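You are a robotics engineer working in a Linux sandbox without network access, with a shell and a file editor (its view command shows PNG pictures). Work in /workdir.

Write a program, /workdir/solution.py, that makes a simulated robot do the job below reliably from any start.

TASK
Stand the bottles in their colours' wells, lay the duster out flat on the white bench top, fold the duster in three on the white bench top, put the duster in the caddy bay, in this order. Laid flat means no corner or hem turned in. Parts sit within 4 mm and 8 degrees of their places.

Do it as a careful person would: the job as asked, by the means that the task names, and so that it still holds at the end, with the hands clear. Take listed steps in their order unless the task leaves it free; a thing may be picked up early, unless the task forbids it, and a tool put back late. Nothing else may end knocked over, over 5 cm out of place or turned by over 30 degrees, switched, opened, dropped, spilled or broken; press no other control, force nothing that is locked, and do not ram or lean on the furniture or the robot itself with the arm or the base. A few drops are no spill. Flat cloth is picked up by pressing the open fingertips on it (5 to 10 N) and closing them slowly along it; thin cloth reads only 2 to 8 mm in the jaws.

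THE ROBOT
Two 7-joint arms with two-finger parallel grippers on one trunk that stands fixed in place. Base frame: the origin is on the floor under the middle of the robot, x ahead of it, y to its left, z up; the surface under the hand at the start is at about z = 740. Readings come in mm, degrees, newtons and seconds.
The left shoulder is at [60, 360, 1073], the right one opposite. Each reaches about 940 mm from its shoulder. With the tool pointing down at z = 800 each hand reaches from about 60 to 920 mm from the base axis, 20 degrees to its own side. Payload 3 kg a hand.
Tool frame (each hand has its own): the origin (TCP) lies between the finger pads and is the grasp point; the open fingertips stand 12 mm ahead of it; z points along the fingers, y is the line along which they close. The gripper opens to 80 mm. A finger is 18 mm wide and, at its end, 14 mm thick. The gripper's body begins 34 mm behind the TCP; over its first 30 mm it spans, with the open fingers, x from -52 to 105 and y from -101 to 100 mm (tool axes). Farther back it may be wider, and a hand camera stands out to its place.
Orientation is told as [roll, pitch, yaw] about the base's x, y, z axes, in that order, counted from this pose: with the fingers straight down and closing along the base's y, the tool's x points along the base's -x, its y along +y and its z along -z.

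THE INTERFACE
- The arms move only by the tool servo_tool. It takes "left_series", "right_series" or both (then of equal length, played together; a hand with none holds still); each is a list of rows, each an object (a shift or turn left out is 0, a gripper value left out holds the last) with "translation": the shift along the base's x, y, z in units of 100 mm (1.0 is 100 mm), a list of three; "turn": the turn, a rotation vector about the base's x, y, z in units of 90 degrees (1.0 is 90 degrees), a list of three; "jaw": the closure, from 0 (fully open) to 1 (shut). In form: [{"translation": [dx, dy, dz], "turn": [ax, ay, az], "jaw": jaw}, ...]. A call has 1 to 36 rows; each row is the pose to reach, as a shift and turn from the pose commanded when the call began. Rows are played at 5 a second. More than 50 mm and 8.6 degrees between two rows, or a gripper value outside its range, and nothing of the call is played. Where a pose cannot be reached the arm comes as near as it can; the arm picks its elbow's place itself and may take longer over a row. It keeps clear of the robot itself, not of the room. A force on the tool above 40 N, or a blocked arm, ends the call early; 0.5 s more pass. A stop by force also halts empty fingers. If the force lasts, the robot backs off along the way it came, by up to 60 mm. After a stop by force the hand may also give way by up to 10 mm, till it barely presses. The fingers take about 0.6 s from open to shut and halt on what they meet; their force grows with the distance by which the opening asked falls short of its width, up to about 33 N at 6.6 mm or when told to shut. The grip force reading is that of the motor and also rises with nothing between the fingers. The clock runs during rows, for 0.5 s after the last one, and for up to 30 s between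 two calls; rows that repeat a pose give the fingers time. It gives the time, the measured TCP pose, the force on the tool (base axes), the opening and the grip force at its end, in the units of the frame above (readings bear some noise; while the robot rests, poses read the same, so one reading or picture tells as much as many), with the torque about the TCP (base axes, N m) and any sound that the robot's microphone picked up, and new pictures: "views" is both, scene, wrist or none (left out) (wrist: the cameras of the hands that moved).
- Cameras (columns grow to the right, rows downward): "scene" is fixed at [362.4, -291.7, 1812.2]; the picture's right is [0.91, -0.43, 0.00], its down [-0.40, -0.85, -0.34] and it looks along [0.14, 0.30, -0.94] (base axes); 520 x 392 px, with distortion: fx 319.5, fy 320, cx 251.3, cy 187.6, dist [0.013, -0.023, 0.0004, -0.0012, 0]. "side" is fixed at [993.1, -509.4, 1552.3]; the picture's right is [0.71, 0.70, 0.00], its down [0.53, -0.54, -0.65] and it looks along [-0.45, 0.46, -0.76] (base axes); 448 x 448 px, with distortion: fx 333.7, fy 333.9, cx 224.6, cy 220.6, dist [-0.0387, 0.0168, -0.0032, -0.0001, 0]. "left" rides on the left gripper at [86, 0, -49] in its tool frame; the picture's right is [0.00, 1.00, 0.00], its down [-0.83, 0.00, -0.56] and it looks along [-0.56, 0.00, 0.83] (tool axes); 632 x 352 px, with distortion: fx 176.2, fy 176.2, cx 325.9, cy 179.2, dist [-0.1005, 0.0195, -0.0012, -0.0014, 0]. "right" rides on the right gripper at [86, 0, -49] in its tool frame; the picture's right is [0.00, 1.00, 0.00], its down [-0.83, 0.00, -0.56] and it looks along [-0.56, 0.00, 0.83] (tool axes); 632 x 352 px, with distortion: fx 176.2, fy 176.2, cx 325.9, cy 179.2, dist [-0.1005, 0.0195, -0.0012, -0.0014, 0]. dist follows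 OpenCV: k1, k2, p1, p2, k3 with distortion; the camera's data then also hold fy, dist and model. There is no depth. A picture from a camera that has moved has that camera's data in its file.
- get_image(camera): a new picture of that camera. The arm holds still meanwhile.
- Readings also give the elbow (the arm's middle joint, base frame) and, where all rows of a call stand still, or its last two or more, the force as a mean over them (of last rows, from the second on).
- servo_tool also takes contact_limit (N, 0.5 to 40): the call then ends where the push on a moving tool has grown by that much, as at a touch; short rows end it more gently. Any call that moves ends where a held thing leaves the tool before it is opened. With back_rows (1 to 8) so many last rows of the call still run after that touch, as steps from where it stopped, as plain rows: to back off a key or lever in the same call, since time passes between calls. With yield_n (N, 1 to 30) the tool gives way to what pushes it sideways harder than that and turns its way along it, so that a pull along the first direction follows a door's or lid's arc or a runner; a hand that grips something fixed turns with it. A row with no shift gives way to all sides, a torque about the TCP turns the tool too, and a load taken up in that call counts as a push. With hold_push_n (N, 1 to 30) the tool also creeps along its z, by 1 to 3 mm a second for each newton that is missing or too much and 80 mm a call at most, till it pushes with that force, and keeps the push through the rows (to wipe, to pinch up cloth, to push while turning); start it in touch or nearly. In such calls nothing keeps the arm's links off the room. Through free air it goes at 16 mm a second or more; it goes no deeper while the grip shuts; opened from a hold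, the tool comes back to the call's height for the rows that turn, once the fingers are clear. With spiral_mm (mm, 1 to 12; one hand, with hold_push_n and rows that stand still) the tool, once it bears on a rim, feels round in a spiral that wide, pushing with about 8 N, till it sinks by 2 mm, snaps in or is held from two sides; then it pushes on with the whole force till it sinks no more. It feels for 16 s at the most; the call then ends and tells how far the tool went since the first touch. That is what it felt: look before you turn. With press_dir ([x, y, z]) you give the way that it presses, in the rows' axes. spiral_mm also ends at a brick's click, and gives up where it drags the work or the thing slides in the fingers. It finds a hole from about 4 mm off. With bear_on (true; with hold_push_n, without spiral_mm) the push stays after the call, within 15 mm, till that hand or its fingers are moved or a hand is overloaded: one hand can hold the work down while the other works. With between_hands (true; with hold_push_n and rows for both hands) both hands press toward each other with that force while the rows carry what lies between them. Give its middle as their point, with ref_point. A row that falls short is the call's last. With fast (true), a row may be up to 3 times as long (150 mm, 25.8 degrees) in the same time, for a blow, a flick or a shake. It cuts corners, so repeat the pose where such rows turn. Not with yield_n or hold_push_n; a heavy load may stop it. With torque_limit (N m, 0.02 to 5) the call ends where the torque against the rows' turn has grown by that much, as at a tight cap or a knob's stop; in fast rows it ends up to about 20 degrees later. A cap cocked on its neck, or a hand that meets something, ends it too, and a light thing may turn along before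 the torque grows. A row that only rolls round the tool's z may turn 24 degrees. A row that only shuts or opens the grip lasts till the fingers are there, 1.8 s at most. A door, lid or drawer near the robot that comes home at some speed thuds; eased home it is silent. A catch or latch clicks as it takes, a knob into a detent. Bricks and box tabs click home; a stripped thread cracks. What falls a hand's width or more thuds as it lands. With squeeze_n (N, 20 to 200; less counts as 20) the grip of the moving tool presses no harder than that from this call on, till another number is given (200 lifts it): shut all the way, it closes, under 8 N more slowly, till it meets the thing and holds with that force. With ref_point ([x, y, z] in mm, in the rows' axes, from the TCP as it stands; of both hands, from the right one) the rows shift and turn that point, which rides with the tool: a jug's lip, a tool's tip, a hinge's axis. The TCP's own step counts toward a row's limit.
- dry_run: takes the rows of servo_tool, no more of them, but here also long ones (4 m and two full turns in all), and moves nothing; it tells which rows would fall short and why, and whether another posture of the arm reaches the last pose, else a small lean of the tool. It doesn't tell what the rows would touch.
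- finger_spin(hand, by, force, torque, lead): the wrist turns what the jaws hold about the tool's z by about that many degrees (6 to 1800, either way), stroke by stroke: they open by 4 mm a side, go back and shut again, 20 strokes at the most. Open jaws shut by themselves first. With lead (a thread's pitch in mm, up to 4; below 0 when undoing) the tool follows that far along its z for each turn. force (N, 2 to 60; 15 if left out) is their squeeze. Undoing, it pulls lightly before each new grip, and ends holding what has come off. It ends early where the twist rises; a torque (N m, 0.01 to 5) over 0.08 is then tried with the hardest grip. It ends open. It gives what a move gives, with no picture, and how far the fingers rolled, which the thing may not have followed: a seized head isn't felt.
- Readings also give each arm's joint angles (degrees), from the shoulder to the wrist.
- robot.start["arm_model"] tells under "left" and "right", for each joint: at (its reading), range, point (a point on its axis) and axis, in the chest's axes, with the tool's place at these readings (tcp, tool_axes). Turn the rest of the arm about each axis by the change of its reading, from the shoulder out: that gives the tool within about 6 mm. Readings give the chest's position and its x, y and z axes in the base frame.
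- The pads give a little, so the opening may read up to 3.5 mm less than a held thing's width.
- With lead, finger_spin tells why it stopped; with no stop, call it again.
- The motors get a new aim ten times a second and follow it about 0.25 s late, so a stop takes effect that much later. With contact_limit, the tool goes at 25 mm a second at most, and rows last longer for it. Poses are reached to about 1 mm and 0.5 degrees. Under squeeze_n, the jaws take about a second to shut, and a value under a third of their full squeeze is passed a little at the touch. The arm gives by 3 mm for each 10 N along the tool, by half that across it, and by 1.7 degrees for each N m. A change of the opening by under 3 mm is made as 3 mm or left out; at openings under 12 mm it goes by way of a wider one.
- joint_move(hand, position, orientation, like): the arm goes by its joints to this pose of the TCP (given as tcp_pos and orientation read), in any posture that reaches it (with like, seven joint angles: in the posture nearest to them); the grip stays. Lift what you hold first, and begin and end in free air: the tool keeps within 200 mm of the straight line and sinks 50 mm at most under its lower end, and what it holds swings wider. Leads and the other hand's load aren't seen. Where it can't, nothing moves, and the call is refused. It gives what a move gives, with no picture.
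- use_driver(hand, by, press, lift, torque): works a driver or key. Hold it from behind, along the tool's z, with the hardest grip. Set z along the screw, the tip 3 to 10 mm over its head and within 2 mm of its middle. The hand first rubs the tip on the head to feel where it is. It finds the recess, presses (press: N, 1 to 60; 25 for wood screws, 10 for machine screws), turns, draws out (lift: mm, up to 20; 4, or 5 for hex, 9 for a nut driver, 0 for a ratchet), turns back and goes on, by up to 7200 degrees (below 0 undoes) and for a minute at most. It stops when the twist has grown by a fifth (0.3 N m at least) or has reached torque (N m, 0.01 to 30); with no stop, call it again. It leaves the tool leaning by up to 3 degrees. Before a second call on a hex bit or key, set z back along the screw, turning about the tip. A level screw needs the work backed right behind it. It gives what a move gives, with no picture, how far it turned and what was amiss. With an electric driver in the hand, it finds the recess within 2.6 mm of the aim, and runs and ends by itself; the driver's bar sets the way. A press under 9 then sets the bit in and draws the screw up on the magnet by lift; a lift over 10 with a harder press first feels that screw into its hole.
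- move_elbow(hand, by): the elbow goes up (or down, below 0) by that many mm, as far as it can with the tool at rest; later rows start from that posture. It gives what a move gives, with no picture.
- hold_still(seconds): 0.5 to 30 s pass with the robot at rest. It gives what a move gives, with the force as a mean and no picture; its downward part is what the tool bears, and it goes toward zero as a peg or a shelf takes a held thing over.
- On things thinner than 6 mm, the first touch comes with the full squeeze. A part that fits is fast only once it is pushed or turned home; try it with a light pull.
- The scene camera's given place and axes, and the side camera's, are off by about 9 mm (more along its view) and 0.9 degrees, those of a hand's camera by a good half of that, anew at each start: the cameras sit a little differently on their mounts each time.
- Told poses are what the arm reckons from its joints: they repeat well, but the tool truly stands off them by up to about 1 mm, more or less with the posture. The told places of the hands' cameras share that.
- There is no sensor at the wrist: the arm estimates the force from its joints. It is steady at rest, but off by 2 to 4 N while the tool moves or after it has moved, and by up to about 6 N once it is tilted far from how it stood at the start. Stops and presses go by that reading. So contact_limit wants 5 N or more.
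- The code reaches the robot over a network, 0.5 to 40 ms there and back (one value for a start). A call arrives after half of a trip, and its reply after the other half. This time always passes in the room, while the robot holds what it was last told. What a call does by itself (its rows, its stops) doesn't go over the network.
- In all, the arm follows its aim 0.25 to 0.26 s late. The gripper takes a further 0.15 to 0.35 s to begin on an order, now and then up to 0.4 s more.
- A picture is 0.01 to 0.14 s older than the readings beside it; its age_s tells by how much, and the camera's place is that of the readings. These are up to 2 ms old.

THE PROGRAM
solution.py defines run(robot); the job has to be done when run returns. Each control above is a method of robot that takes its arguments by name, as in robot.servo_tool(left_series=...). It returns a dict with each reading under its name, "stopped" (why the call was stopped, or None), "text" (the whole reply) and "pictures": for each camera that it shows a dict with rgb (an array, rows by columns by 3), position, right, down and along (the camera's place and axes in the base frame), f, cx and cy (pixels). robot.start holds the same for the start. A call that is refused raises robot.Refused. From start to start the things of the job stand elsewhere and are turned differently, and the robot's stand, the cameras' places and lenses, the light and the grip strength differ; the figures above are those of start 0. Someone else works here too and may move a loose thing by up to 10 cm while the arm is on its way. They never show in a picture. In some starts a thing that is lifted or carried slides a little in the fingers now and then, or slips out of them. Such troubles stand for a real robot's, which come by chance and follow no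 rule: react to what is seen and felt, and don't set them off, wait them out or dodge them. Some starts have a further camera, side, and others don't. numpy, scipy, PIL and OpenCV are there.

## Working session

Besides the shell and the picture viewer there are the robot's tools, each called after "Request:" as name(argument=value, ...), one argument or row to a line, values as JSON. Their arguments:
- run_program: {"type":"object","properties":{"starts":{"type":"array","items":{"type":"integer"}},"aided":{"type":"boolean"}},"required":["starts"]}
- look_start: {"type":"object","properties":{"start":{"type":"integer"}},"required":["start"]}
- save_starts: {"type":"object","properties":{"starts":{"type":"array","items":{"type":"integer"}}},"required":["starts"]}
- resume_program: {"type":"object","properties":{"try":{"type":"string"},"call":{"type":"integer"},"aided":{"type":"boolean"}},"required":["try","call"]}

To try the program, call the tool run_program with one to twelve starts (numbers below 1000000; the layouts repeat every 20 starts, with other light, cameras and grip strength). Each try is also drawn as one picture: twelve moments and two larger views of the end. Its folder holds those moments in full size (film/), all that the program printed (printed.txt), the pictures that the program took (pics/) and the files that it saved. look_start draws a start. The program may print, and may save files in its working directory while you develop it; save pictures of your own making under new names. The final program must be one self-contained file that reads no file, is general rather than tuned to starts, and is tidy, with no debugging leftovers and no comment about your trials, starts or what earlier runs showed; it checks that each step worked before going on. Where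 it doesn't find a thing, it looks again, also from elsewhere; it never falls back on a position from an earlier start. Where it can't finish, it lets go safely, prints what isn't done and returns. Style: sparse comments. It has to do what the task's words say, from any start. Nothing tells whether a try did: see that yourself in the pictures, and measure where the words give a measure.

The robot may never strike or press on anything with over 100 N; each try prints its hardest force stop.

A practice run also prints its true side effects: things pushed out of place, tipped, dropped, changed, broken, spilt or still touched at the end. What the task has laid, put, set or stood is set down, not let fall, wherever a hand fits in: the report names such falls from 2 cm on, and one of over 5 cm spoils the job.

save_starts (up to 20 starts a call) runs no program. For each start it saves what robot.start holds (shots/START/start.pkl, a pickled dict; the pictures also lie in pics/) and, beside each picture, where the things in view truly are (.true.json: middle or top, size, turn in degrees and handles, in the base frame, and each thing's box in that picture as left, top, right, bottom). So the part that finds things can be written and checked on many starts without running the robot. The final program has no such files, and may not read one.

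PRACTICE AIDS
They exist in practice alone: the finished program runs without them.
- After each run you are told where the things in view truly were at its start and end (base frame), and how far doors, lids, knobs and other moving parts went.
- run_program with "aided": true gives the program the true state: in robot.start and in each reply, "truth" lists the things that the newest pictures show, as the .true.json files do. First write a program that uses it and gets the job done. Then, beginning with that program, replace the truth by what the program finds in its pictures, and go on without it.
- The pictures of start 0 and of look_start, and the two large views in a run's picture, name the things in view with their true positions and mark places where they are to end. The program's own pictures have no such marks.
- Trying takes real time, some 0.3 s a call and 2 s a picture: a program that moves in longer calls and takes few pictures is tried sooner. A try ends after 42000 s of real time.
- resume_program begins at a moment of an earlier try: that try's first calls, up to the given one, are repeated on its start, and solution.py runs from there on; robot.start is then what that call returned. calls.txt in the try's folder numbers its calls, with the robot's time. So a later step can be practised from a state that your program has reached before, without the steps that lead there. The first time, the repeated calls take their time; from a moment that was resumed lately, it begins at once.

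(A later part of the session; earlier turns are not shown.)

Request:
run_program(
  starts=[60,61,62,64,65,66,71,72,73,74,77,79],
  aided=true,
)

```text
start 60: the program ran to its end; ended at 561 s after 230 calls; force stops 0; side effects: none; picture: runs/044_start60/film.png
truly, at the start (base frame, mm): glass cleaner bottle middle [425.0, 234.0, 818.0], turned 104.0 degrees; bath cleaner bottle middle [735.0, 175.0, 818.0], turned -13.0 degrees; wood polish bottle middle [765.0, 369.0, 818.0], turned 138.0 degrees; air freshener bottle middle [607.0, 210.0, 818.0], turned 55.0 degrees; duster middle [498.0, 61.0, 756.0], its own corners [[530.0, 73.0, 742.0], [598.0, -12.0, 742.0], [473.0, -46.0, 751.0], [394.0, 107.0, 746.0]], 44% lying open; white bench top top [745.0, -100.0, 740.0], turned -90.0 degrees; caddy bay top [575.0, -363.0, 744.0], turned -90.0 degrees; caddy middle [575.0, -400.0, 767.0], turned -90.0 degrees; caddy leaflet middle [902.0, 17.0, 873.0], turned -85.0 degrees
truly, at the end (base frame, mm): glass cleaner bottle middle [691.0, -474.0, 822.0], turned 101.0 degrees; bath cleaner bottle middle [614.0, -473.0, 822.0], turned -9.0 degrees; wood polish bottle middle [538.0, -473.0, 822.0], turned 135.0 degrees; air freshener bottle middle [460.0, -474.0, 822.0], turned 56.0 degrees; duster middle [573.0, -367.0, 752.0], its own corners [[697.0, -399.0, 766.0], [463.0, -385.0, 751.0], [477.0, -318.0, 766.0], [673.0, -313.0, 746.0]], 35% lying open; white bench top top [745.0, -100.0, 740.0], turned -90.0 degrees; caddy bay top [575.0, -363.0, 744.0], turned -90.0 degrees; caddy middle [575.0, -400.0, 767.0], turned -90.0 degrees
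seated 104 [544.   0.]; L107 215x187 o=0.46/0.44 c3 k248 b0 z50; FLIP DRAG L122 256x222 o=0.65/0.64 c3 k180 b0 z42; FLIP <4> L136 253x229 o=0.82/0.81 c4 k232 b1 z23; SAME <5> L149 265x250 o=0.99/0.97 c4 k0 b0 z16; SMOOTH L166 271x252 o=1.01/1.0 c4 k0 b0 z13; FOLD <-4> L179 255x190 o=0.71/0.71 c4 k235 b0 z23; flap 62 FOLD <-4> L190 272x101 o=0.39/0.37 c6 k344 b4 z25; flap 86 STOW L194 272x102 o=0.39/0.37 c6 k344 b4 z25; BAY [-16. -11.] [-19. -14.] 253x104 a172 0.35; BAY [-5. -6.] [-8. -9.] 253x105 a174 0.35; BAY [-2. -4.] [-6. -7.] 252x106 a175 0.35; BAY [-1. -0.] [-2. -4.] 254x106 a0 0.35; real 968

start 61: the program ran to its end; ended at 725 s after 317 calls; force stops 0; side effects: none; picture: runs/044_start61/film.png
truly, at the start (base frame, mm): glass cleaner bottle middle [575.0, 196.0, 818.0], turned 151.0 degrees; bath cleaner bottle middle [477.0, 352.0, 818.0], turned 158.0 degrees; wood polish bottle middle [572.0, 358.0, 818.0], turned 162.0 degrees; air freshener bottle middle [667.0, 337.0, 818.0], turned 178.0 degrees; duster middle [403.0, 172.0, 755.0], its own corners [[428.0, 177.0, 742.0], [496.0, 93.0, 742.0], [377.0, 68.0, 742.0], [307.0, 194.0, 745.0]], 44% lying open; white bench top top [645.0, 0.0, 740.0], turned -90.0 degrees; caddy bay top [475.0, -263.0, 744.0], turned -90.0 degrees; caddy leaflet middle [865.0, 61.0, 873.0], turned -100.0 degrees; caddy middle [475.0, -300.0, 767.0], turned -90.0 degrees
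truly, at the end (base frame, mm): glass cleaner bottle middle [591.0, -374.0, 822.0], turned 151.0 degrees; bath cleaner bottle middle [514.0, -374.0, 822.0], turned 156.0 degrees; wood polish bottle middle [437.0, -374.0, 822.0], turned -117.0 degrees; air freshener bottle middle [358.0, -374.0, 822.0], turned 178.0 degrees; duster middle [472.0, -262.0, 752.0], its own corners [[347.0, -270.0, 755.0], [354.0, -233.0, 786.0], [607.0, -222.0, 763.0], [597.0, -287.0, 756.0]], 37% lying open; white bench top top [645.0, 0.0, 740.0], turned -90.0 degrees; caddy bay top [475.0, -263.0, 744.0], turned -90.0 degrees; caddy middle [475.0, -300.0, 767.0], turned -90.0 degrees
#72 t=145.3 r11 [505.   -4.3 886.3][0. 0. 0.] F[ 0.  2. -1.] w=0.0 q3=23 SLIP
!! Retry  in shift:918 call 72
#131 t=267.1 l10 [603.6 190.  886.7][ 0. -0.  0.] F[-0.  1. -1.] w=0.0 q3=7 SLIP
!! Retry  in shift:918 call 131
#167 t=342.6 r13 [ 361.3 -131.7  887.5][-0. -0.  0.] F[ 0. -0. -0.] w=0.0 q3=24 SLIP
!! Retry  in shift:918 call 167
seated 192 [480. 100.]; L194 205x183 o=0.46/0.44 c3 k278 b0 z48; FLIP DRAG L209 268x209 o=0.70/0.68 c4 k254 b1 z35; FLIP <85> L222 278x224 o=0.90/0.86 c4 k155 b0 z28; SAME <0> L235 276x243 o=0.95/0.91 c4 k54 b0 z26; SMOOTH L252 281x247 o=0.97/0.97 c4 k0 b0 z16; FOLD <2> L266 280x174 o=0.71/0.7 c4 k253 b0 z23; flap 59 FOLD <4> L277 285x91 o=0.38/0.37 c4 k517 b0 z31; flap 70 STOW L281 285x91 o=0.38/0.37 c4 k498 b0 z31; BAY [-7.  2.] [-11.   3.] 270x92 a4 0.36; BAY [-7.  1.] [-11.   2.] 270x92 a4 0.36; BAY [-6.  2.] [-10.   2.] 269x93 a4 0.36; BAY [ 1. -1.] [-4.  1.] 269x91 a0 0.37; real 1072

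start 62: the program ran to its end; ended at 519 s after 215 calls; force stops 0; side effects: none; picture: runs/044_start62/film.png
truly, at the start (base frame, mm): glass cleaner bottle middle [462.0, 288.0, 818.0], turned -7.0 degrees; bath cleaner bottle middle [542.0, 171.0, 818.0], turned -104.0 degrees; wood polish bottle middle [417.0, 384.0, 818.0], turned 104.0 degrees; air freshener bottle middle [557.0, 301.0, 818.0], turned -166.0 degrees; duster middle [400.0, 155.0, 755.0], its own corners [[434.0, 161.0, 742.0], [492.0, 68.0, 742.0], [352.0, 41.0, 750.0], [299.0, 214.0, 749.0]], 48% lying open; white bench top top [595.0, -50.0, 740.0], turned -90.0 degrees; caddy bay top [425.0, -313.0, 744.0], turned -90.0 degrees; caddy leaflet middle [729.0, 11.0, 873.0], turned -87.0 degrees; caddy middle [425.0, -350.0, 767.0], turned -90.0 degrees
truly, at the end (base frame, mm): glass cleaner bottle middle [540.0, -423.0, 822.0], turned -7.0 degrees; bath cleaner bottle middle [463.0, -423.0, 822.0], turned -103.0 degrees; wood polish bottle middle [387.0, -423.0, 822.0], turned 102.0 degrees; air freshener bottle middle [309.0, -424.0, 822.0], turned -170.0 degrees; duster middle [422.0, -312.0, 752.0], its own corners [[291.0, -319.0, 754.0], [313.0, -279.0, 784.0], [567.0, -286.0, 752.0], [538.0, -342.0, 755.0]], 36% lying open; white bench top top [595.0, -50.0, 740.0], turned -90.0 degrees; caddy bay top [425.0, -313.0, 744.0], turned -90.0 degrees; caddy middle [425.0, -350.0, 767.0], turned -90.0 degrees
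seated 86 [412.  48.]; L89 207x204 o=0.49/0.48 c3 k233 b1 z50; FLIP DRAG L106 267x225 o=0.76/0.75 c4 k260 b0 z46; FLIP <73> L119 278x222 o=0.89/0.88 c4 k264 b0 z27; SAME <1> L133 273x245 o=0.99/0.99 c4 k0 b1 z14; SMOOTH L150 272x250 o=1.00/1.0 c4 k0 b0 z9; FOLD <1> L165 282x186 o=0.72/0.71 c4 k261 b0 z19; flap 58 FOLD <3> L176 292x94 o=0.38/0.38 c4 k517 b0 z36; flap 69 STOW L180 293x93 o=0.38/0.38 c4 k521 b0 z36; BAY [-5.  6.] [-9.  6.] 279x94 a3 0.35; BAY [-5.  7.] [-8.  6.] 279x93 a3 0.36; BAY [-3.  3.] [-7.  4.] 280x94 a2 0.36; BAY [ 0. -1.] [-3. -0.] 280x94 a1 0.36; real 895

start 64: the program ran to its end; ended at 518 s after 217 calls; force stops 0; side effects: none; picture: runs/044_start64/film.png
truly, at the start (base frame, mm): glass cleaner bottle middle [560.0, 253.0, 818.0], turned 144.0 degrees; bath cleaner bottle middle [679.0, 150.0, 818.0], turned -29.0 degrees; wood polish bottle middle [772.0, 218.0, 818.0], turned 73.0 degrees; air freshener bottle middle [655.0, 430.0, 818.0], turned 36.0 degrees; duster middle [534.0, 66.0, 754.0], its own corners [[572.0, 70.0, 742.0], [622.0, -21.0, 742.0], [483.0, -46.0, 744.0], [437.0, 151.0, 742.0]], 49% lying open; white bench top top [745.0, -100.0, 740.0], turned -90.0 degrees; caddy bay top [575.0, -363.0, 744.0], turned -90.0 degrees; caddy middle [575.0, -400.0, 767.0], turned -90.0 degrees
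truly, at the end (base frame, mm): glass cleaner bottle middle [690.0, -474.0, 822.0], turned 145.0 degrees; bath cleaner bottle middle [614.0, -473.0, 822.0], turned -28.0 degrees; wood polish bottle middle [537.0, -474.0, 822.0], turned 72.0 degrees; air freshener bottle middle [458.0, -474.0, 822.0], turned 35.0 degrees; duster middle [569.0, -364.0, 753.0], its own corners [[707.0, -378.0, 754.0], [475.0, -371.0, 765.0], [467.0, -313.0, 769.0], [667.0, -312.0, 766.0]], 34% lying open; white bench top top [745.0, -100.0, 740.0], turned -90.0 degrees; caddy bay top [575.0, -363.0, 744.0], turned -90.0 degrees; caddy middle [575.0, -400.0, 767.0], turned -90.0 degrees
seated 110 [544.   0.]; L113 217x209 o=0.50/0.49 c3 k156 b1 z47; FLIP FLIP <12> L129 261x250 o=0.86/0.86 c4 k74 b1 z25; SAME <3> L142 265x250 o=0.98/0.98 c4 k0 b0 z14; SMOOTH L160 269x251 o=1.00/1.0 c4 k0 b0 z11; FOLD <-3> L173 264x188 o=0.68/0.68 c4 k246 b0 z26; flap 76 FOLD <-6> L184 275x92 o=0.35/0.33 c4 k373 b2 z29; flap 70 STOW L188 275x92 o=0.35/0.33 c4 k348 b2 z29; BAY [ -8. -18.] [-13. -17.] 262x102 a171 0.33; BAY [-3. -6.] [-8. -6.] 264x100 a177 0.34; BAY [-1.  0.] [-6. -0.] 264x99 a180 0.34; real 906

start 65: the program ran to its end; ended at 540 s after 230 calls; force stops 1, the hardest at 40 N; side effects: none; picture: runs/044_start65/film.png
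truly, at the start (base frame, mm): glass cleaner bottle middle [846.0, 174.0, 818.0], turned 12.0 degrees; bath cleaner bottle middle [736.0, 193.0, 818.0], turned -5.0 degrees; wood polish bottle middle [820.0, 306.0, 818.0], turned 50.0 degrees; air freshener bottle middle [554.0, 375.0, 818.0], turned 136.0 degrees; duster middle [498.0, 157.0, 755.0], its own corners [[524.0, 152.0, 742.0], [591.0, 76.0, 742.0], [441.0, 40.0, 742.0], [390.0, 212.0, 748.0]], 46% lying open; white bench top top [745.0, -50.0, 740.0], turned -90.0 degrees; caddy bay top [575.0, -313.0, 744.0], turned -90.0 degrees; caddy middle [575.0, -350.0, 767.0], turned -90.0 degrees
truly, at the end (base frame, mm): glass cleaner bottle middle [691.0, -424.0, 822.0], turned 10.0 degrees; bath cleaner bottle middle [614.0, -423.0, 822.0], turned -6.0 degrees; wood polish bottle middle [538.0, -424.0, 822.0], turned 49.0 degrees; air freshener bottle middle [459.0, -423.0, 822.0], turned 136.0 degrees; duster middle [571.0, -313.0, 752.0], its own corners [[443.0, -330.0, 753.0], [453.0, -274.0, 778.0], [710.0, -283.0, 762.0], [695.0, -338.0, 761.0]], 34% lying open; white bench top top [745.0, -50.0, 740.0], turned -90.0 degrees; caddy bay top [575.0, -313.0, 744.0], turned -90.0 degrees; caddy middle [575.0, -350.0, 767.0], turned -90.0 degrees
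seated 110 [544.  52.]; L112 207x202 o=0.48/0.46 c3 k229 b0 z50; FLIP DRAG L127 266x221 o=0.71/0.69 c3 k245 b0 z38; FLIP <79> L141 278x224 o=0.90/0.88 c4 k261 b0 z27; SAME <1> L155 274x244 o=0.99/0.98 c4 k71 b0 z16; SMOOTH L172 274x250 o=1.01/1.0 c4 k0 b0 z10; FOLD <3> L185 275x163 o=0.66/0.66 c4 k257 b0 z20; flap 71 FOLD <6> L196 286x88 o=0.37/0.37 c4 k525 b0 z26; flap 61 STOW L200 286x88 o=0.36/0.37 c4 k522 b0 z26; BAY [-7.  6.] [-11.   4.] 272x89 a7 0.34; BAY [-6.  4.] [-10.   3.] 273x88 a6 0.34; BAY [ 0. -0.] [-4. -1.] 274x88 a1 0.34; real 929

start 66: the program ran to its end; ended at 519 s after 212 calls; force stops 0; side effects: none; picture: runs/044_start66/film.png
truly, at the start (base frame, mm): glass cleaner bottle middle [374.0, 302.0, 818.0], turned -76.0 degrees; bath cleaner bottle middle [570.0, 158.0, 818.0], turned -136.0 degrees; wood polish bottle middle [755.0, 327.0, 818.0], turned -61.0 degrees; air freshener bottle middle [490.0, 305.0, 818.0], turned -178.0 degrees; duster middle [395.0, 160.0, 757.0], its own corners [[416.0, 168.0, 742.0], [485.0, 80.0, 742.0], [358.0, 66.0, 743.0], [295.0, 215.0, 748.0]], 43% lying open; white bench top top [645.0, -50.0, 740.0], turned -90.0 degrees; caddy bay top [475.0, -313.0, 744.0], turned -90.0 degrees; caddy middle [475.0, -350.0, 767.0], turned -90.0 degrees
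truly, at the end (base frame, mm): glass cleaner bottle middle [591.0, -424.0, 822.0], turned -80.0 degrees; bath cleaner bottle middle [513.0, -424.0, 822.0], turned -135.0 degrees; wood polish bottle middle [437.0, -423.0, 822.0], turned -63.0 degrees; air freshener bottle middle [359.0, -424.0, 822.0], turned -174.0 degrees; duster middle [475.0, -312.0, 753.0], its own corners [[341.0, -330.0, 753.0], [355.0, -272.0, 776.0], [606.0, -291.0, 760.0], [603.0, -339.0, 754.0]], 34% lying open; white bench top top [645.0, -50.0, 740.0], turned -90.0 degrees; caddy bay top [475.0, -312.0, 744.0], turned -90.0 degrees; caddy middle [475.0, -350.0, 767.0], turned -90.0 degrees
seated 86 [480.  48.]; L88 205x177 o=0.44/0.43 c3 k255 b0 z55; FLIP DRAG L103 264x219 o=0.68/0.66 c3 k223 b1 z48; FLIP <78> L117 275x225 o=0.90/0.89 c4 k151 b0 z22; SAME <-1> L131 274x247 o=0.99/0.97 c4 k0 b0 z18; SMOOTH L147 272x249 o=1.00/0.98 c4 k0 b0 z19; FOLD <2> L160 277x162 o=0.66/0.66 c4 k243 b0 z19; flap 75 FOLD <1> L171 288x94 o=0.38/0.38 c4 k514 b0 z37; flap 60 STOW L175 288x94 o=0.38/0.38 c4 k518 b0 z37; BAY [ 1. -5.] [-1. -3.] 271x96 a3 0.33; BAY [ 0. -5.] [-1. -3.] 270x98 a4 0.33; BAY [ 0. -3.] [-1. -2.] 270x97 a3 0.34; BAY [1. 0.] [-0.  2.] 269x98 a1 0.34; real 930

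start 71: the program ran to its end; ended at 608 s after 275 calls; force stops 0; side effects: none; picture: runs/044_start71/film.png
truly, at the start (base frame, mm): glass cleaner bottle middle [327.0, 363.0, 818.0], turned -76.0 degrees; bath cleaner bottle middle [502.0, 230.0, 818.0], turned 71.0 degrees; wood polish bottle middle [531.0, 332.0, 818.0], turned -161.0 degrees; air freshener bottle middle [447.0, 352.0, 818.0], turned -42.0 degrees; duster middle [334.0, 175.0, 754.0], its own corners [[362.0, 176.0, 742.0], [434.0, 99.0, 742.0], [267.0, 57.0, 742.0], [236.0, 226.0, 749.0]], 48% lying open; white bench top top [595.0, 0.0, 740.0], turned -90.0 degrees; caddy bay top [425.0, -263.0, 744.0], turned -90.0 degrees; caddy leaflet middle [757.0, -30.0, 873.0], turned -102.0 degrees; caddy middle [425.0, -300.0, 767.0], turned -90.0 degrees
truly, at the end (base frame, mm): glass cleaner bottle middle [541.0, -373.0, 822.0], turned -81.0 degrees; bath cleaner bottle middle [464.0, -375.0, 822.0], turned 71.0 degrees; wood polish bottle middle [387.0, -374.0, 822.0], turned -156.0 degrees; air freshener bottle middle [309.0, -375.0, 822.0], turned -44.0 degrees; duster middle [421.0, -265.0, 751.0], its own corners [[558.0, -235.0, 766.0], [547.0, -294.0, 758.0], [289.0, -268.0, 756.0], [299.0, -233.0, 776.0]], 38% lying open; white bench top top [595.0, 0.0, 740.0], turned -90.0 degrees; caddy bay top [425.0, -263.0, 744.0], turned -90.0 degrees; caddy middle [425.0, -300.0, 767.0], turned -90.0 degrees
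#16 t=44.4 r9 [ 463.8 -132.7  939.9][ 0.  0. -0.] F[ 0. -0.  0.] w=0.0 q3=3 SLIP
!! Retry  in shift:918 call 16
seated 148 [440.  96.]; L150 218x202 o=0.50/0.48 c3 k233 b1 z47; FLIP DRAG L167 268x242 o=0.73/0.71 c3 k147 b0 z36; FLIP <-92> L182 276x224 o=0.90/0.89 c4 k262 b0 z29; SAME <-0> L195 274x245 o=0.99/0.98 c4 k0 b0 z14; SMOOTH L211 274x250 o=1.01/1.0 c4 k0 b0 z9; FOLD <1> L225 278x177 o=0.72/0.71 c4 k254 b0 z27; flap 58 FOLD <4> L236 284x92 o=0.38/0.37 c4 k521 b0 z27; flap 70 STOW L240 286x93 o=0.38/0.37 c4 k519 b0 z27; BAY [-10.  14.] [-13.  11.] 268x98 a6 0.37; BAY [-11.  14.] [-13.  11.] 269x98 a6 0.37; BAY [-7.  9.] [-10.   8.] 270x98 a4 0.37; BAY [-1.  0.] [-4. -1.] 270x98 a0 0.38; real 999

start 72: the program ran to its end; ended at 498 s after 204 calls; force stops 0; side effects: none; picture: runs/044_start72/film.png
truly, at the start (base frame, mm): glass cleaner bottle middle [539.0, 233.0, 818.0], turned 73.0 degrees; bath cleaner bottle middle [606.0, 44.0, 818.0], turned 46.0 degrees; wood polish bottle middle [375.0, 305.0, 818.0], turned 122.0 degrees; air freshener bottle middle [736.0, 241.0, 818.0], turned -145.0 degrees; duster middle [506.0, -7.0, 756.0], its own corners [[508.0, 12.0, 742.0], [612.0, -66.0, 745.0], [427.0, -116.0, 742.0], [422.0, 40.0, 751.0]], 44% lying open; white bench top top [695.0, -150.0, 740.0], turned -90.0 degrees; caddy bay top [525.0, -413.0, 744.0], turned -90.0 degrees; caddy leaflet middle [911.0, -226.0, 873.0], turned -88.0 degrees; caddy middle [525.0, -450.0, 767.0], turned -90.0 degrees
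truly, at the end (base frame, mm): glass cleaner bottle middle [641.0, -525.0, 822.0], turned 71.0 degrees; bath cleaner bottle middle [564.0, -524.0, 822.0], turned 45.0 degrees; wood polish bottle middle [486.0, -523.0, 822.0], turned 120.0 degrees; air freshener bottle middle [408.0, -524.0, 822.0], turned -146.0 degrees; duster middle [520.0, -418.0, 753.0], its own corners [[658.0, -391.0, 758.0], [651.0, -433.0, 766.0], [400.0, -417.0, 762.0], [402.0, -365.0, 760.0]], 33% lying open; white bench top top [695.0, -150.0, 740.0], turned -90.0 degrees; caddy bay top [525.0, -413.0, 744.0], turned -90.0 degrees; caddy middle [525.0, -450.0, 767.0], turned -90.0 degrees
seated 94 [492.   0.]; L96 211x183 o=0.45/0.44 c3 k198 b1 z52; FLIP <-76> L112 272x225 o=0.89/0.89 c4 k257 b0 z21; SAME <0> L125 272x246 o=0.99/0.98 c4 k0 b0 z18; SMOOTH L143 273x249 o=1.00/0.98 c4 k0 b0 z12; FOLD <1> #151 t=359.4 l2 [397.  101.4 763.6][-90.   0.   0.] F[-3.  1.  2.] w=0.0 q3=19 r2 [ 399.7 -131.6  765.8][92. -0.  0.] F[-0.  1. -0.] w=3.8 q3=11 SLIP
!! Retry  in carry:1231 call 151
L156 271x245 o=0.97/0.97 c4 k0 b0 z11; FOLD <2> L167 277x162 o=0.65/0.65 c4 k250 b0 z35; flap 74 FOLD <1> L178 287x87 o=0.33/0.32 c4 k380 b1 z35; flap 65 STOW L182 288x87 o=0.33/0.32 c4 k354 b1 z35; BAY [-7.  4.] [-11.  -2.] 270x93 a179 0.33; BAY [-1.  2.] [-6. -5.] 272x95 a180 0.33; real 931

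start 73: the program ran to its end; ended at 619 s after 259 calls; force stops 0; side effects: none; picture: runs/044_start73/film.png
truly, at the start (base frame, mm): glass cleaner bottle middle [394.0, 397.0, 818.0], turned 15.0 degrees; bath cleaner bottle middle [486.0, 406.0, 818.0], turned 85.0 degrees; wood polish bottle middle [738.0, 207.0, 818.0], turned -18.0 degrees; air freshener bottle middle [596.0, 270.0, 818.0], turned -74.0 degrees; duster middle [362.0, 47.0, 755.0], its own corners [[392.0, 46.0, 743.0], [452.0, -39.0, 744.0], [336.0, -47.0, 742.0], [262.0, 98.0, 751.0]], 44% lying open; white bench top top [595.0, -100.0, 740.0], turned -90.0 degrees; caddy bay top [425.0, -363.0, 744.0], turned -90.0 degrees; caddy leaflet middle [738.0, -209.0, 873.0], turned -82.0 degrees; caddy middle [425.0, -400.0, 767.0], turned -90.0 degrees
truly, at the end (base frame, mm): glass cleaner bottle middle [541.0, -473.0, 822.0], turned 9.0 degrees; bath cleaner bottle middle [463.0, -473.0, 822.0], turned 81.0 degrees; wood polish bottle middle [386.0, -474.0, 822.0], turned -17.0 degrees; air freshener bottle middle [309.0, -474.0, 822.0], turned -75.0 degrees; duster middle [425.0, -365.0, 753.0], its own corners [[542.0, -388.0, 759.0], [316.0, -381.0, 772.0], [321.0, -320.0, 769.0], [548.0, -350.0, 753.0]], 35% lying open; white bench top top [595.0, -100.0, 740.0], turned -90.0 degrees; caddy bay top [425.0, -363.0, 744.0], turned -90.0 degrees; caddy middle [425.0, -400.0, 767.0], turned -90.0 degrees
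seated 122 [400.   8.]; L125 218x181 o=0.46/0.44 c3 k226 b0 z49; FLIP DRAG L135 247x201 o=0.58/0.55 c3 k227 b0 z46; FLIP FLIP <6> L150 253x246 o=0.85/0.82 c4 k194 b0 z25; SAME <8> L165 263x252 o=0.97/0.96 c4 k0 b0 z27; SMOOTH L183 264x263 o=0.94/0.93 c4 k0 b0 z19; SMOOTH L201 273x251 o=0.99/0.99 c4 k0 b0 z19; FOLD <-5> L215 258x180 o=0.66/0.65 c4 k242 b0 z25; flap 80 FOLD <-8> L226 262x98 o=0.36/0.35 c4 k454 b0 z34; flap 69 STOW L230 262x97 o=0.36/0.35 c4 k379 b0 z34; BAY [-16.  -7.] [-14.  -6.] 240x102 a178 0.33; BAY [-3.  1.] [-2. -1.] 251x102 a179 0.35; BAY [ 0. -0.] [ 1. -0.] 253x103 a0 0.35; real 1081

start 74: the program ran to its end; ended at 770 s after 328 calls; force stops 0; side effects: none; picture: runs/044_start74/film.png
truly, at the start (base frame, mm): glass cleaner bottle middle [567.0, 468.0, 818.0], turned 15.0 degrees; bath cleaner bottle middle [678.0, 294.0, 818.0], turned 91.0 degrees; wood polish bottle middle [825.0, 349.0, 818.0], turned 26.0 degrees; air freshener bottle middle [443.0, 403.0, 818.0], turned 13.0 degrees; duster middle [450.0, 167.0, 757.0], its own corners [[473.0, 179.0, 743.0], [548.0, 95.0, 742.0], [421.0, 68.0, 745.0], [361.0, 220.0, 748.0]], 41% lying open; white bench top top [695.0, 0.0, 740.0], turned -90.0 degrees; caddy bay top [525.0, -263.0, 744.0], turned -90.0 degrees; caddy middle [525.0, -300.0, 767.0], turned -90.0 degrees
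truly, at the end (base frame, mm): glass cleaner bottle middle [641.0, -373.0, 822.0], turned 10.0 degrees; bath cleaner bottle middle [563.0, -374.0, 822.0], turned 92.0 degrees; wood polish bottle middle [487.0, -373.0, 822.0], turned 27.0 degrees; air freshener bottle middle [409.0, -374.0, 822.0], turned 10.0 degrees; duster middle [522.0, -265.0, 752.0], its own corners [[648.0, -219.0, 760.0], [415.0, -218.0, 771.0], [400.0, -285.0, 755.0], [639.0, -297.0, 759.0]], 36% lying open; white bench top top [695.0, 0.0, 740.0], turned -90.0 degrees; caddy bay top [525.0, -263.0, 744.0], turned -90.0 degrees; caddy middle [525.0, -300.0, 767.0], turned -90.0 degrees
seated 109 [500. 100.]; L111 211x177 o=0.43/0.41 c3 k235 b0 z54; FLIP DRAG L124 248x228 o=0.60/0.6 c3 k40 b0 z46; FLIP <-1> L138 254x231 o=0.82/0.81 c4 k183 b0 z19; SAME <7> L151 267x249 o=0.99/0.99 c4 k0 b0 z13; SMOOTH L167 269x251 o=1.01/1.0 c4 k0 b0 z8; FOLD <2> !! Retry  in carry:1231 call 175
L180 265x251 o=0.98/0.98 c4 k8 b1 z14; FOLD <-0> L191 256x176 o=0.66/0.66 c4 k240 b0 z32; flap 34 !! Retry  in advance:1139 call 191
L192 256x177 o=0.66/0.66 c4 k240 b0 z32; SAME <-2> L205 258x248 o=0.91/0.9 c4 k241 b0 z16; FLIP <-1> L218 252x246 o=0.90/0.87 c4 k229 b0 z23; SAME <1> L232 266x250 o=0.99/0.97 c4 k0 b0 z14; SMOOTH L249 274x251 o=1.01/0.99 c4 k0 b0 z12; FOLD <2> #257 t=594.9 l2 [380.8 202.5 763.6][-84.  -0.   0.] F[ 1. -1. -1.] w=0.0 q3=1 r2 [387.1 -11.1 763.8][90. -0.  0.] F[ 1.  0. -1.] w=4.3 q3=16 SLIP
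!! Retry  in carry:1231 call 257
L262 265x252 o=0.98/0.96 c4 k0 b0 z11; FOLD <4> L273 260x177 o=0.67/0.65 c4 k237 b0 z20; flap 70 FOLD <3> #279 t=646.9 l2 [589.2 211.7 764.1][-87.  -0.  -0.] F[ 0. -1. -2.] w=4.0 q3=5 r2 [598.5  -2.2 762.8][92. -0. -0.] F[1. 1. 0.] w=0.0 q3=20 SLIP
!! Retry  in carry:1231 call 279
L284 262x173 o=0.65/0.64 c4 k238 b0 z20; FOLD <5> L295 270x91 o=0.35/0.33 c4 k299 b1 z31; flap 78 STOW L299 270x91 o=0.36/0.33 c4 k299 b2 z31; BAY [-13.   9.] [-15.   7.] 253x95 a8 0.35; BAY [-11.   8.] [-13.   6.] 252x96 a7 0.35; BAY [-1.  0.] [-3. -2.] 252x95 a0 0.36; real 1252

start 77: the program ran to its end; ended at 756 s after 323 calls; force stops 0; side effects: none; picture: runs/044_start77/film.png
truly, at the start (base frame, mm): glass cleaner bottle middle [484.0, 456.0, 818.0], turned -68.0 degrees; bath cleaner bottle middle [737.0, 263.0, 818.0], turned 115.0 degrees; wood polish bottle middle [624.0, 287.0, 818.0], turned 175.0 degrees; air freshener bottle middle [715.0, 359.0, 818.0], turned -178.0 degrees; duster middle [522.0, 130.0, 756.0], its own corners [[556.0, 141.0, 742.0], [620.0, 51.0, 742.0], [473.0, 20.0, 763.0], [423.0, 191.0, 742.0]], 45% lying open; white bench top top [695.0, -50.0, 740.0], turned -90.0 degrees; caddy bay top [525.0, -313.0, 744.0], turned -90.0 degrees; caddy leaflet middle [849.0, -167.0, 873.0], turned -97.0 degrees; caddy middle [525.0, -350.0, 767.0], turned -90.0 degrees
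truly, at the end (base frame, mm): glass cleaner bottle middle [640.0, -424.0, 822.0], turned -63.0 degrees; bath cleaner bottle middle [564.0, -424.0, 822.0], turned 117.0 degrees; wood polish bottle middle [487.0, -423.0, 822.0], turned 171.0 degrees; air freshener bottle middle [409.0, -424.0, 822.0], turned -174.0 degrees; duster middle [522.0, -313.0, 752.0], its own corners [[388.0, -286.0, 768.0], [412.0, -338.0, 752.0], [664.0, -337.0, 755.0], [640.0, -278.0, 774.0]], 36% lying open; white bench top top [695.0, -50.0, 740.0], turned -90.0 degrees; caddy bay top [525.0, -313.0, 744.0], turned -90.0 degrees; caddy middle [525.0, -350.0, 767.0], turned -90.0 degrees
#87 t=167.9 r10 [ 639.6 -203.2  942.7][ 0. -0.  0.] F[1. 1. 0.] w=0.0 q3=27 SLIP
!! Retry  in shift:918 call 87
seated 136 [492.  48.]; L138 212x196 o=0.47/0.45 c3 k234 b1 z49; FLIP DRAG L153 242x220 o=0.60/0.58 c3 k104 b0 z41; FLIP <78> L167 272x214 o=0.84/0.83 c4 k222 b0 z27; SAME <4> L181 271x244 o=0.98/0.97 c4 k0 b1 z21; SMOOTH L199 272x250 o=1.01/1.0 c4 k0 b0 z11; FOLD <2> L213 278x185 o=0.74/0.73 c4 k265 b0 z23; flap 53 !! Retry  in advance:1139 call 213
L214 279x184 o=0.74/0.73 c4 k267 b0 z23; SAME <4> L227 273x224 o=0.90/0.89 c4 k193 b0 z27; FLIP FLIP <0> L242 270x248 o=1.00/0.98 c4 k0 b0 z23; SMOOTH L258 271x250 o=1.02/1.0 c4 k0 b0 z12; FOLD <-1> L271 280x180 o=0.71/0.69 c4 k265 b0 z23; flap 60 FOLD <-5> L283 288x96 o=0.39/0.38 c4 k479 b0 z34; flap 68 STOW L287 288x95 o=0.39/0.38 c4 k463 b0 z34; BAY [-13. -13.] [-15. -14.] 282x91 a178 0.36; BAY [-7. -7.] [-8. -7.] 282x92 a1 0.36; BAY [-2. -4.] [-4. -3.] 279x92 a180 0.35; BAY [-1. -0.] [-3.  0.] 278x92 a180 0.36; real 1262

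start 79: the program ran to its end; ended at 1160 s after 454 calls; force stops 1, the hardest at 40 N; side effects: none; picture: runs/044_start79/film.png
truly, at the start (base frame, mm): glass cleaner bottle middle [584.0, 275.0, 818.0], turned -162.0 degrees; bath cleaner bottle middle [512.0, 158.0, 818.0], turned -90.0 degrees; wood polish bottle middle [609.0, 151.0, 818.0], turned -92.0 degrees; air freshener bottle middle [386.0, 244.0, 818.0], turned -123.0 degrees; duster middle [388.0, 73.0, 756.0], its own corners [[420.0, 82.0, 742.0], [492.0, 2.0, 742.0], [363.0, -29.0, 750.0], [285.0, 121.0, 745.0]], 45% lying open; white bench top top [645.0, -100.0, 740.0], turned -90.0 degrees; caddy bay top [475.0, -363.0, 744.0], turned -90.0 degrees; caddy leaflet middle [794.0, -153.0, 873.0], turned -78.0 degrees; caddy middle [475.0, -400.0, 767.0], turned -90.0 degrees
truly, at the end (base frame, mm): glass cleaner bottle middle [591.0, -474.0, 822.0], turned -161.0 degrees; bath cleaner bottle middle [513.0, -473.0, 822.0], turned -90.0 degrees; wood polish bottle middle [437.0, -473.0, 822.0], turned -44.0 degrees; air freshener bottle middle [360.0, -474.0, 822.0], turned -120.0 degrees; duster middle [473.0, -366.0, 752.0], its own corners [[352.0, -349.0, 777.0], [347.0, -384.0, 751.0], [607.0, -397.0, 757.0], [601.0, -351.0, 774.0]], 35% lying open; white bench top top [645.0, -100.0, 740.0], turned -90.0 degrees; caddy bay top [475.0, -363.0, 744.0], turned -90.0 degrees; caddy middle [475.0, -400.0, 767.0], turned -90.0 degrees
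!! Retry  in insert:996 call 18
#45 t=107.7 r16 [560.2  31.6 887.5][-0. -0. -0.] F[-0.  1. -1.] w=16.6 q3=11 SLIP
!! Retry  in shift:918 call 45
#119 t=280.1 r21 [521.9 -55.4 887.3][ 0.  0. -0.] F[-2.  2.  0.] w=0.0 q3=42 SLIP
!! Retry  in shift:918 call 119
!! Retry  in lay_at:1093 call 133
seated 189 [468.   0.]; L192 222x182 o=0.47/0.45 c3 k182 b0 z50; FLIP <-73> L207 270x251 o=1.00/0.99 c4 k0 b1 z22; SMOOTH L224 271x251 o=1.01/1.0 c4 k0 b0 z15; FOLD <-1> L238 276x174 o=0.70/0.69 c4 k257 b0 z21; flap 63 FOLD <-1> L249 285x94 o=0.38/0.37 c4 k404 b0 z26; flap 68 STOW L253 284x93 o=0.38/0.37 c4 k451 b0 z26; BAY [-8. 10.] [-12.  10.] 257x101 a6 0.34; BAY [-4.  8.] [-7.  7.] 261x105 a6 0.34; BAY [-2.  6.] [-5.  5.] 262x107 a6 0.35; !! Retry  in centre:1466 call 280
L283 276x112 o=0.38/0.35 c5 k420 b1 z35; !! Retry  in advance:1139 call 283
L284 277x112 o=0.38/0.35 c5 k376 b0 z35; SAME SAME DRAG DRAG DRAG HANG L296 261x97 o=0.32/0.31 c4 k350 b1 z37; FLIP <-4> !! Retry  in carry:1231 call 303
L309 265x96 o=0.32/0.31 c4 k432 b1 z32; FLIP <4> L324 268x94 o=0.30/0.3 c3 k264 b1 z38; FLIP <16> L338 277x163 o=0.65/0.64 c4 k233 b0 z30; SAME <2> L351 281x236 o=0.92/0.9 c4 k215 b1 z27; FLIP <-2> L365 271x248 o=0.98/0.98 c4 k0 b0 z26; SMOOTH L383 277x247 o=0.97/0.96 c4 k0 b1 z12; SMOOTH L401 272x249 o=1.00/0.99 c4 k0 b0 z12; FOLD <-3> L415 274x162 o=0.65/0.64 c4 k257 b0 z22; flap 76 FOLD <-1> L427 291x93 o=0.36/0.35 c4 k477 b0 z31; flap 60 STOW L431 292x93 o=0.36/0.35 c4 k405 b0 z31; BAY [-8.  0.] [-9. -3.] 266x95 a179 0.35; BAY [-1.  0.] [-1. -3.] 267x96 a179 0.35; real 1829
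```

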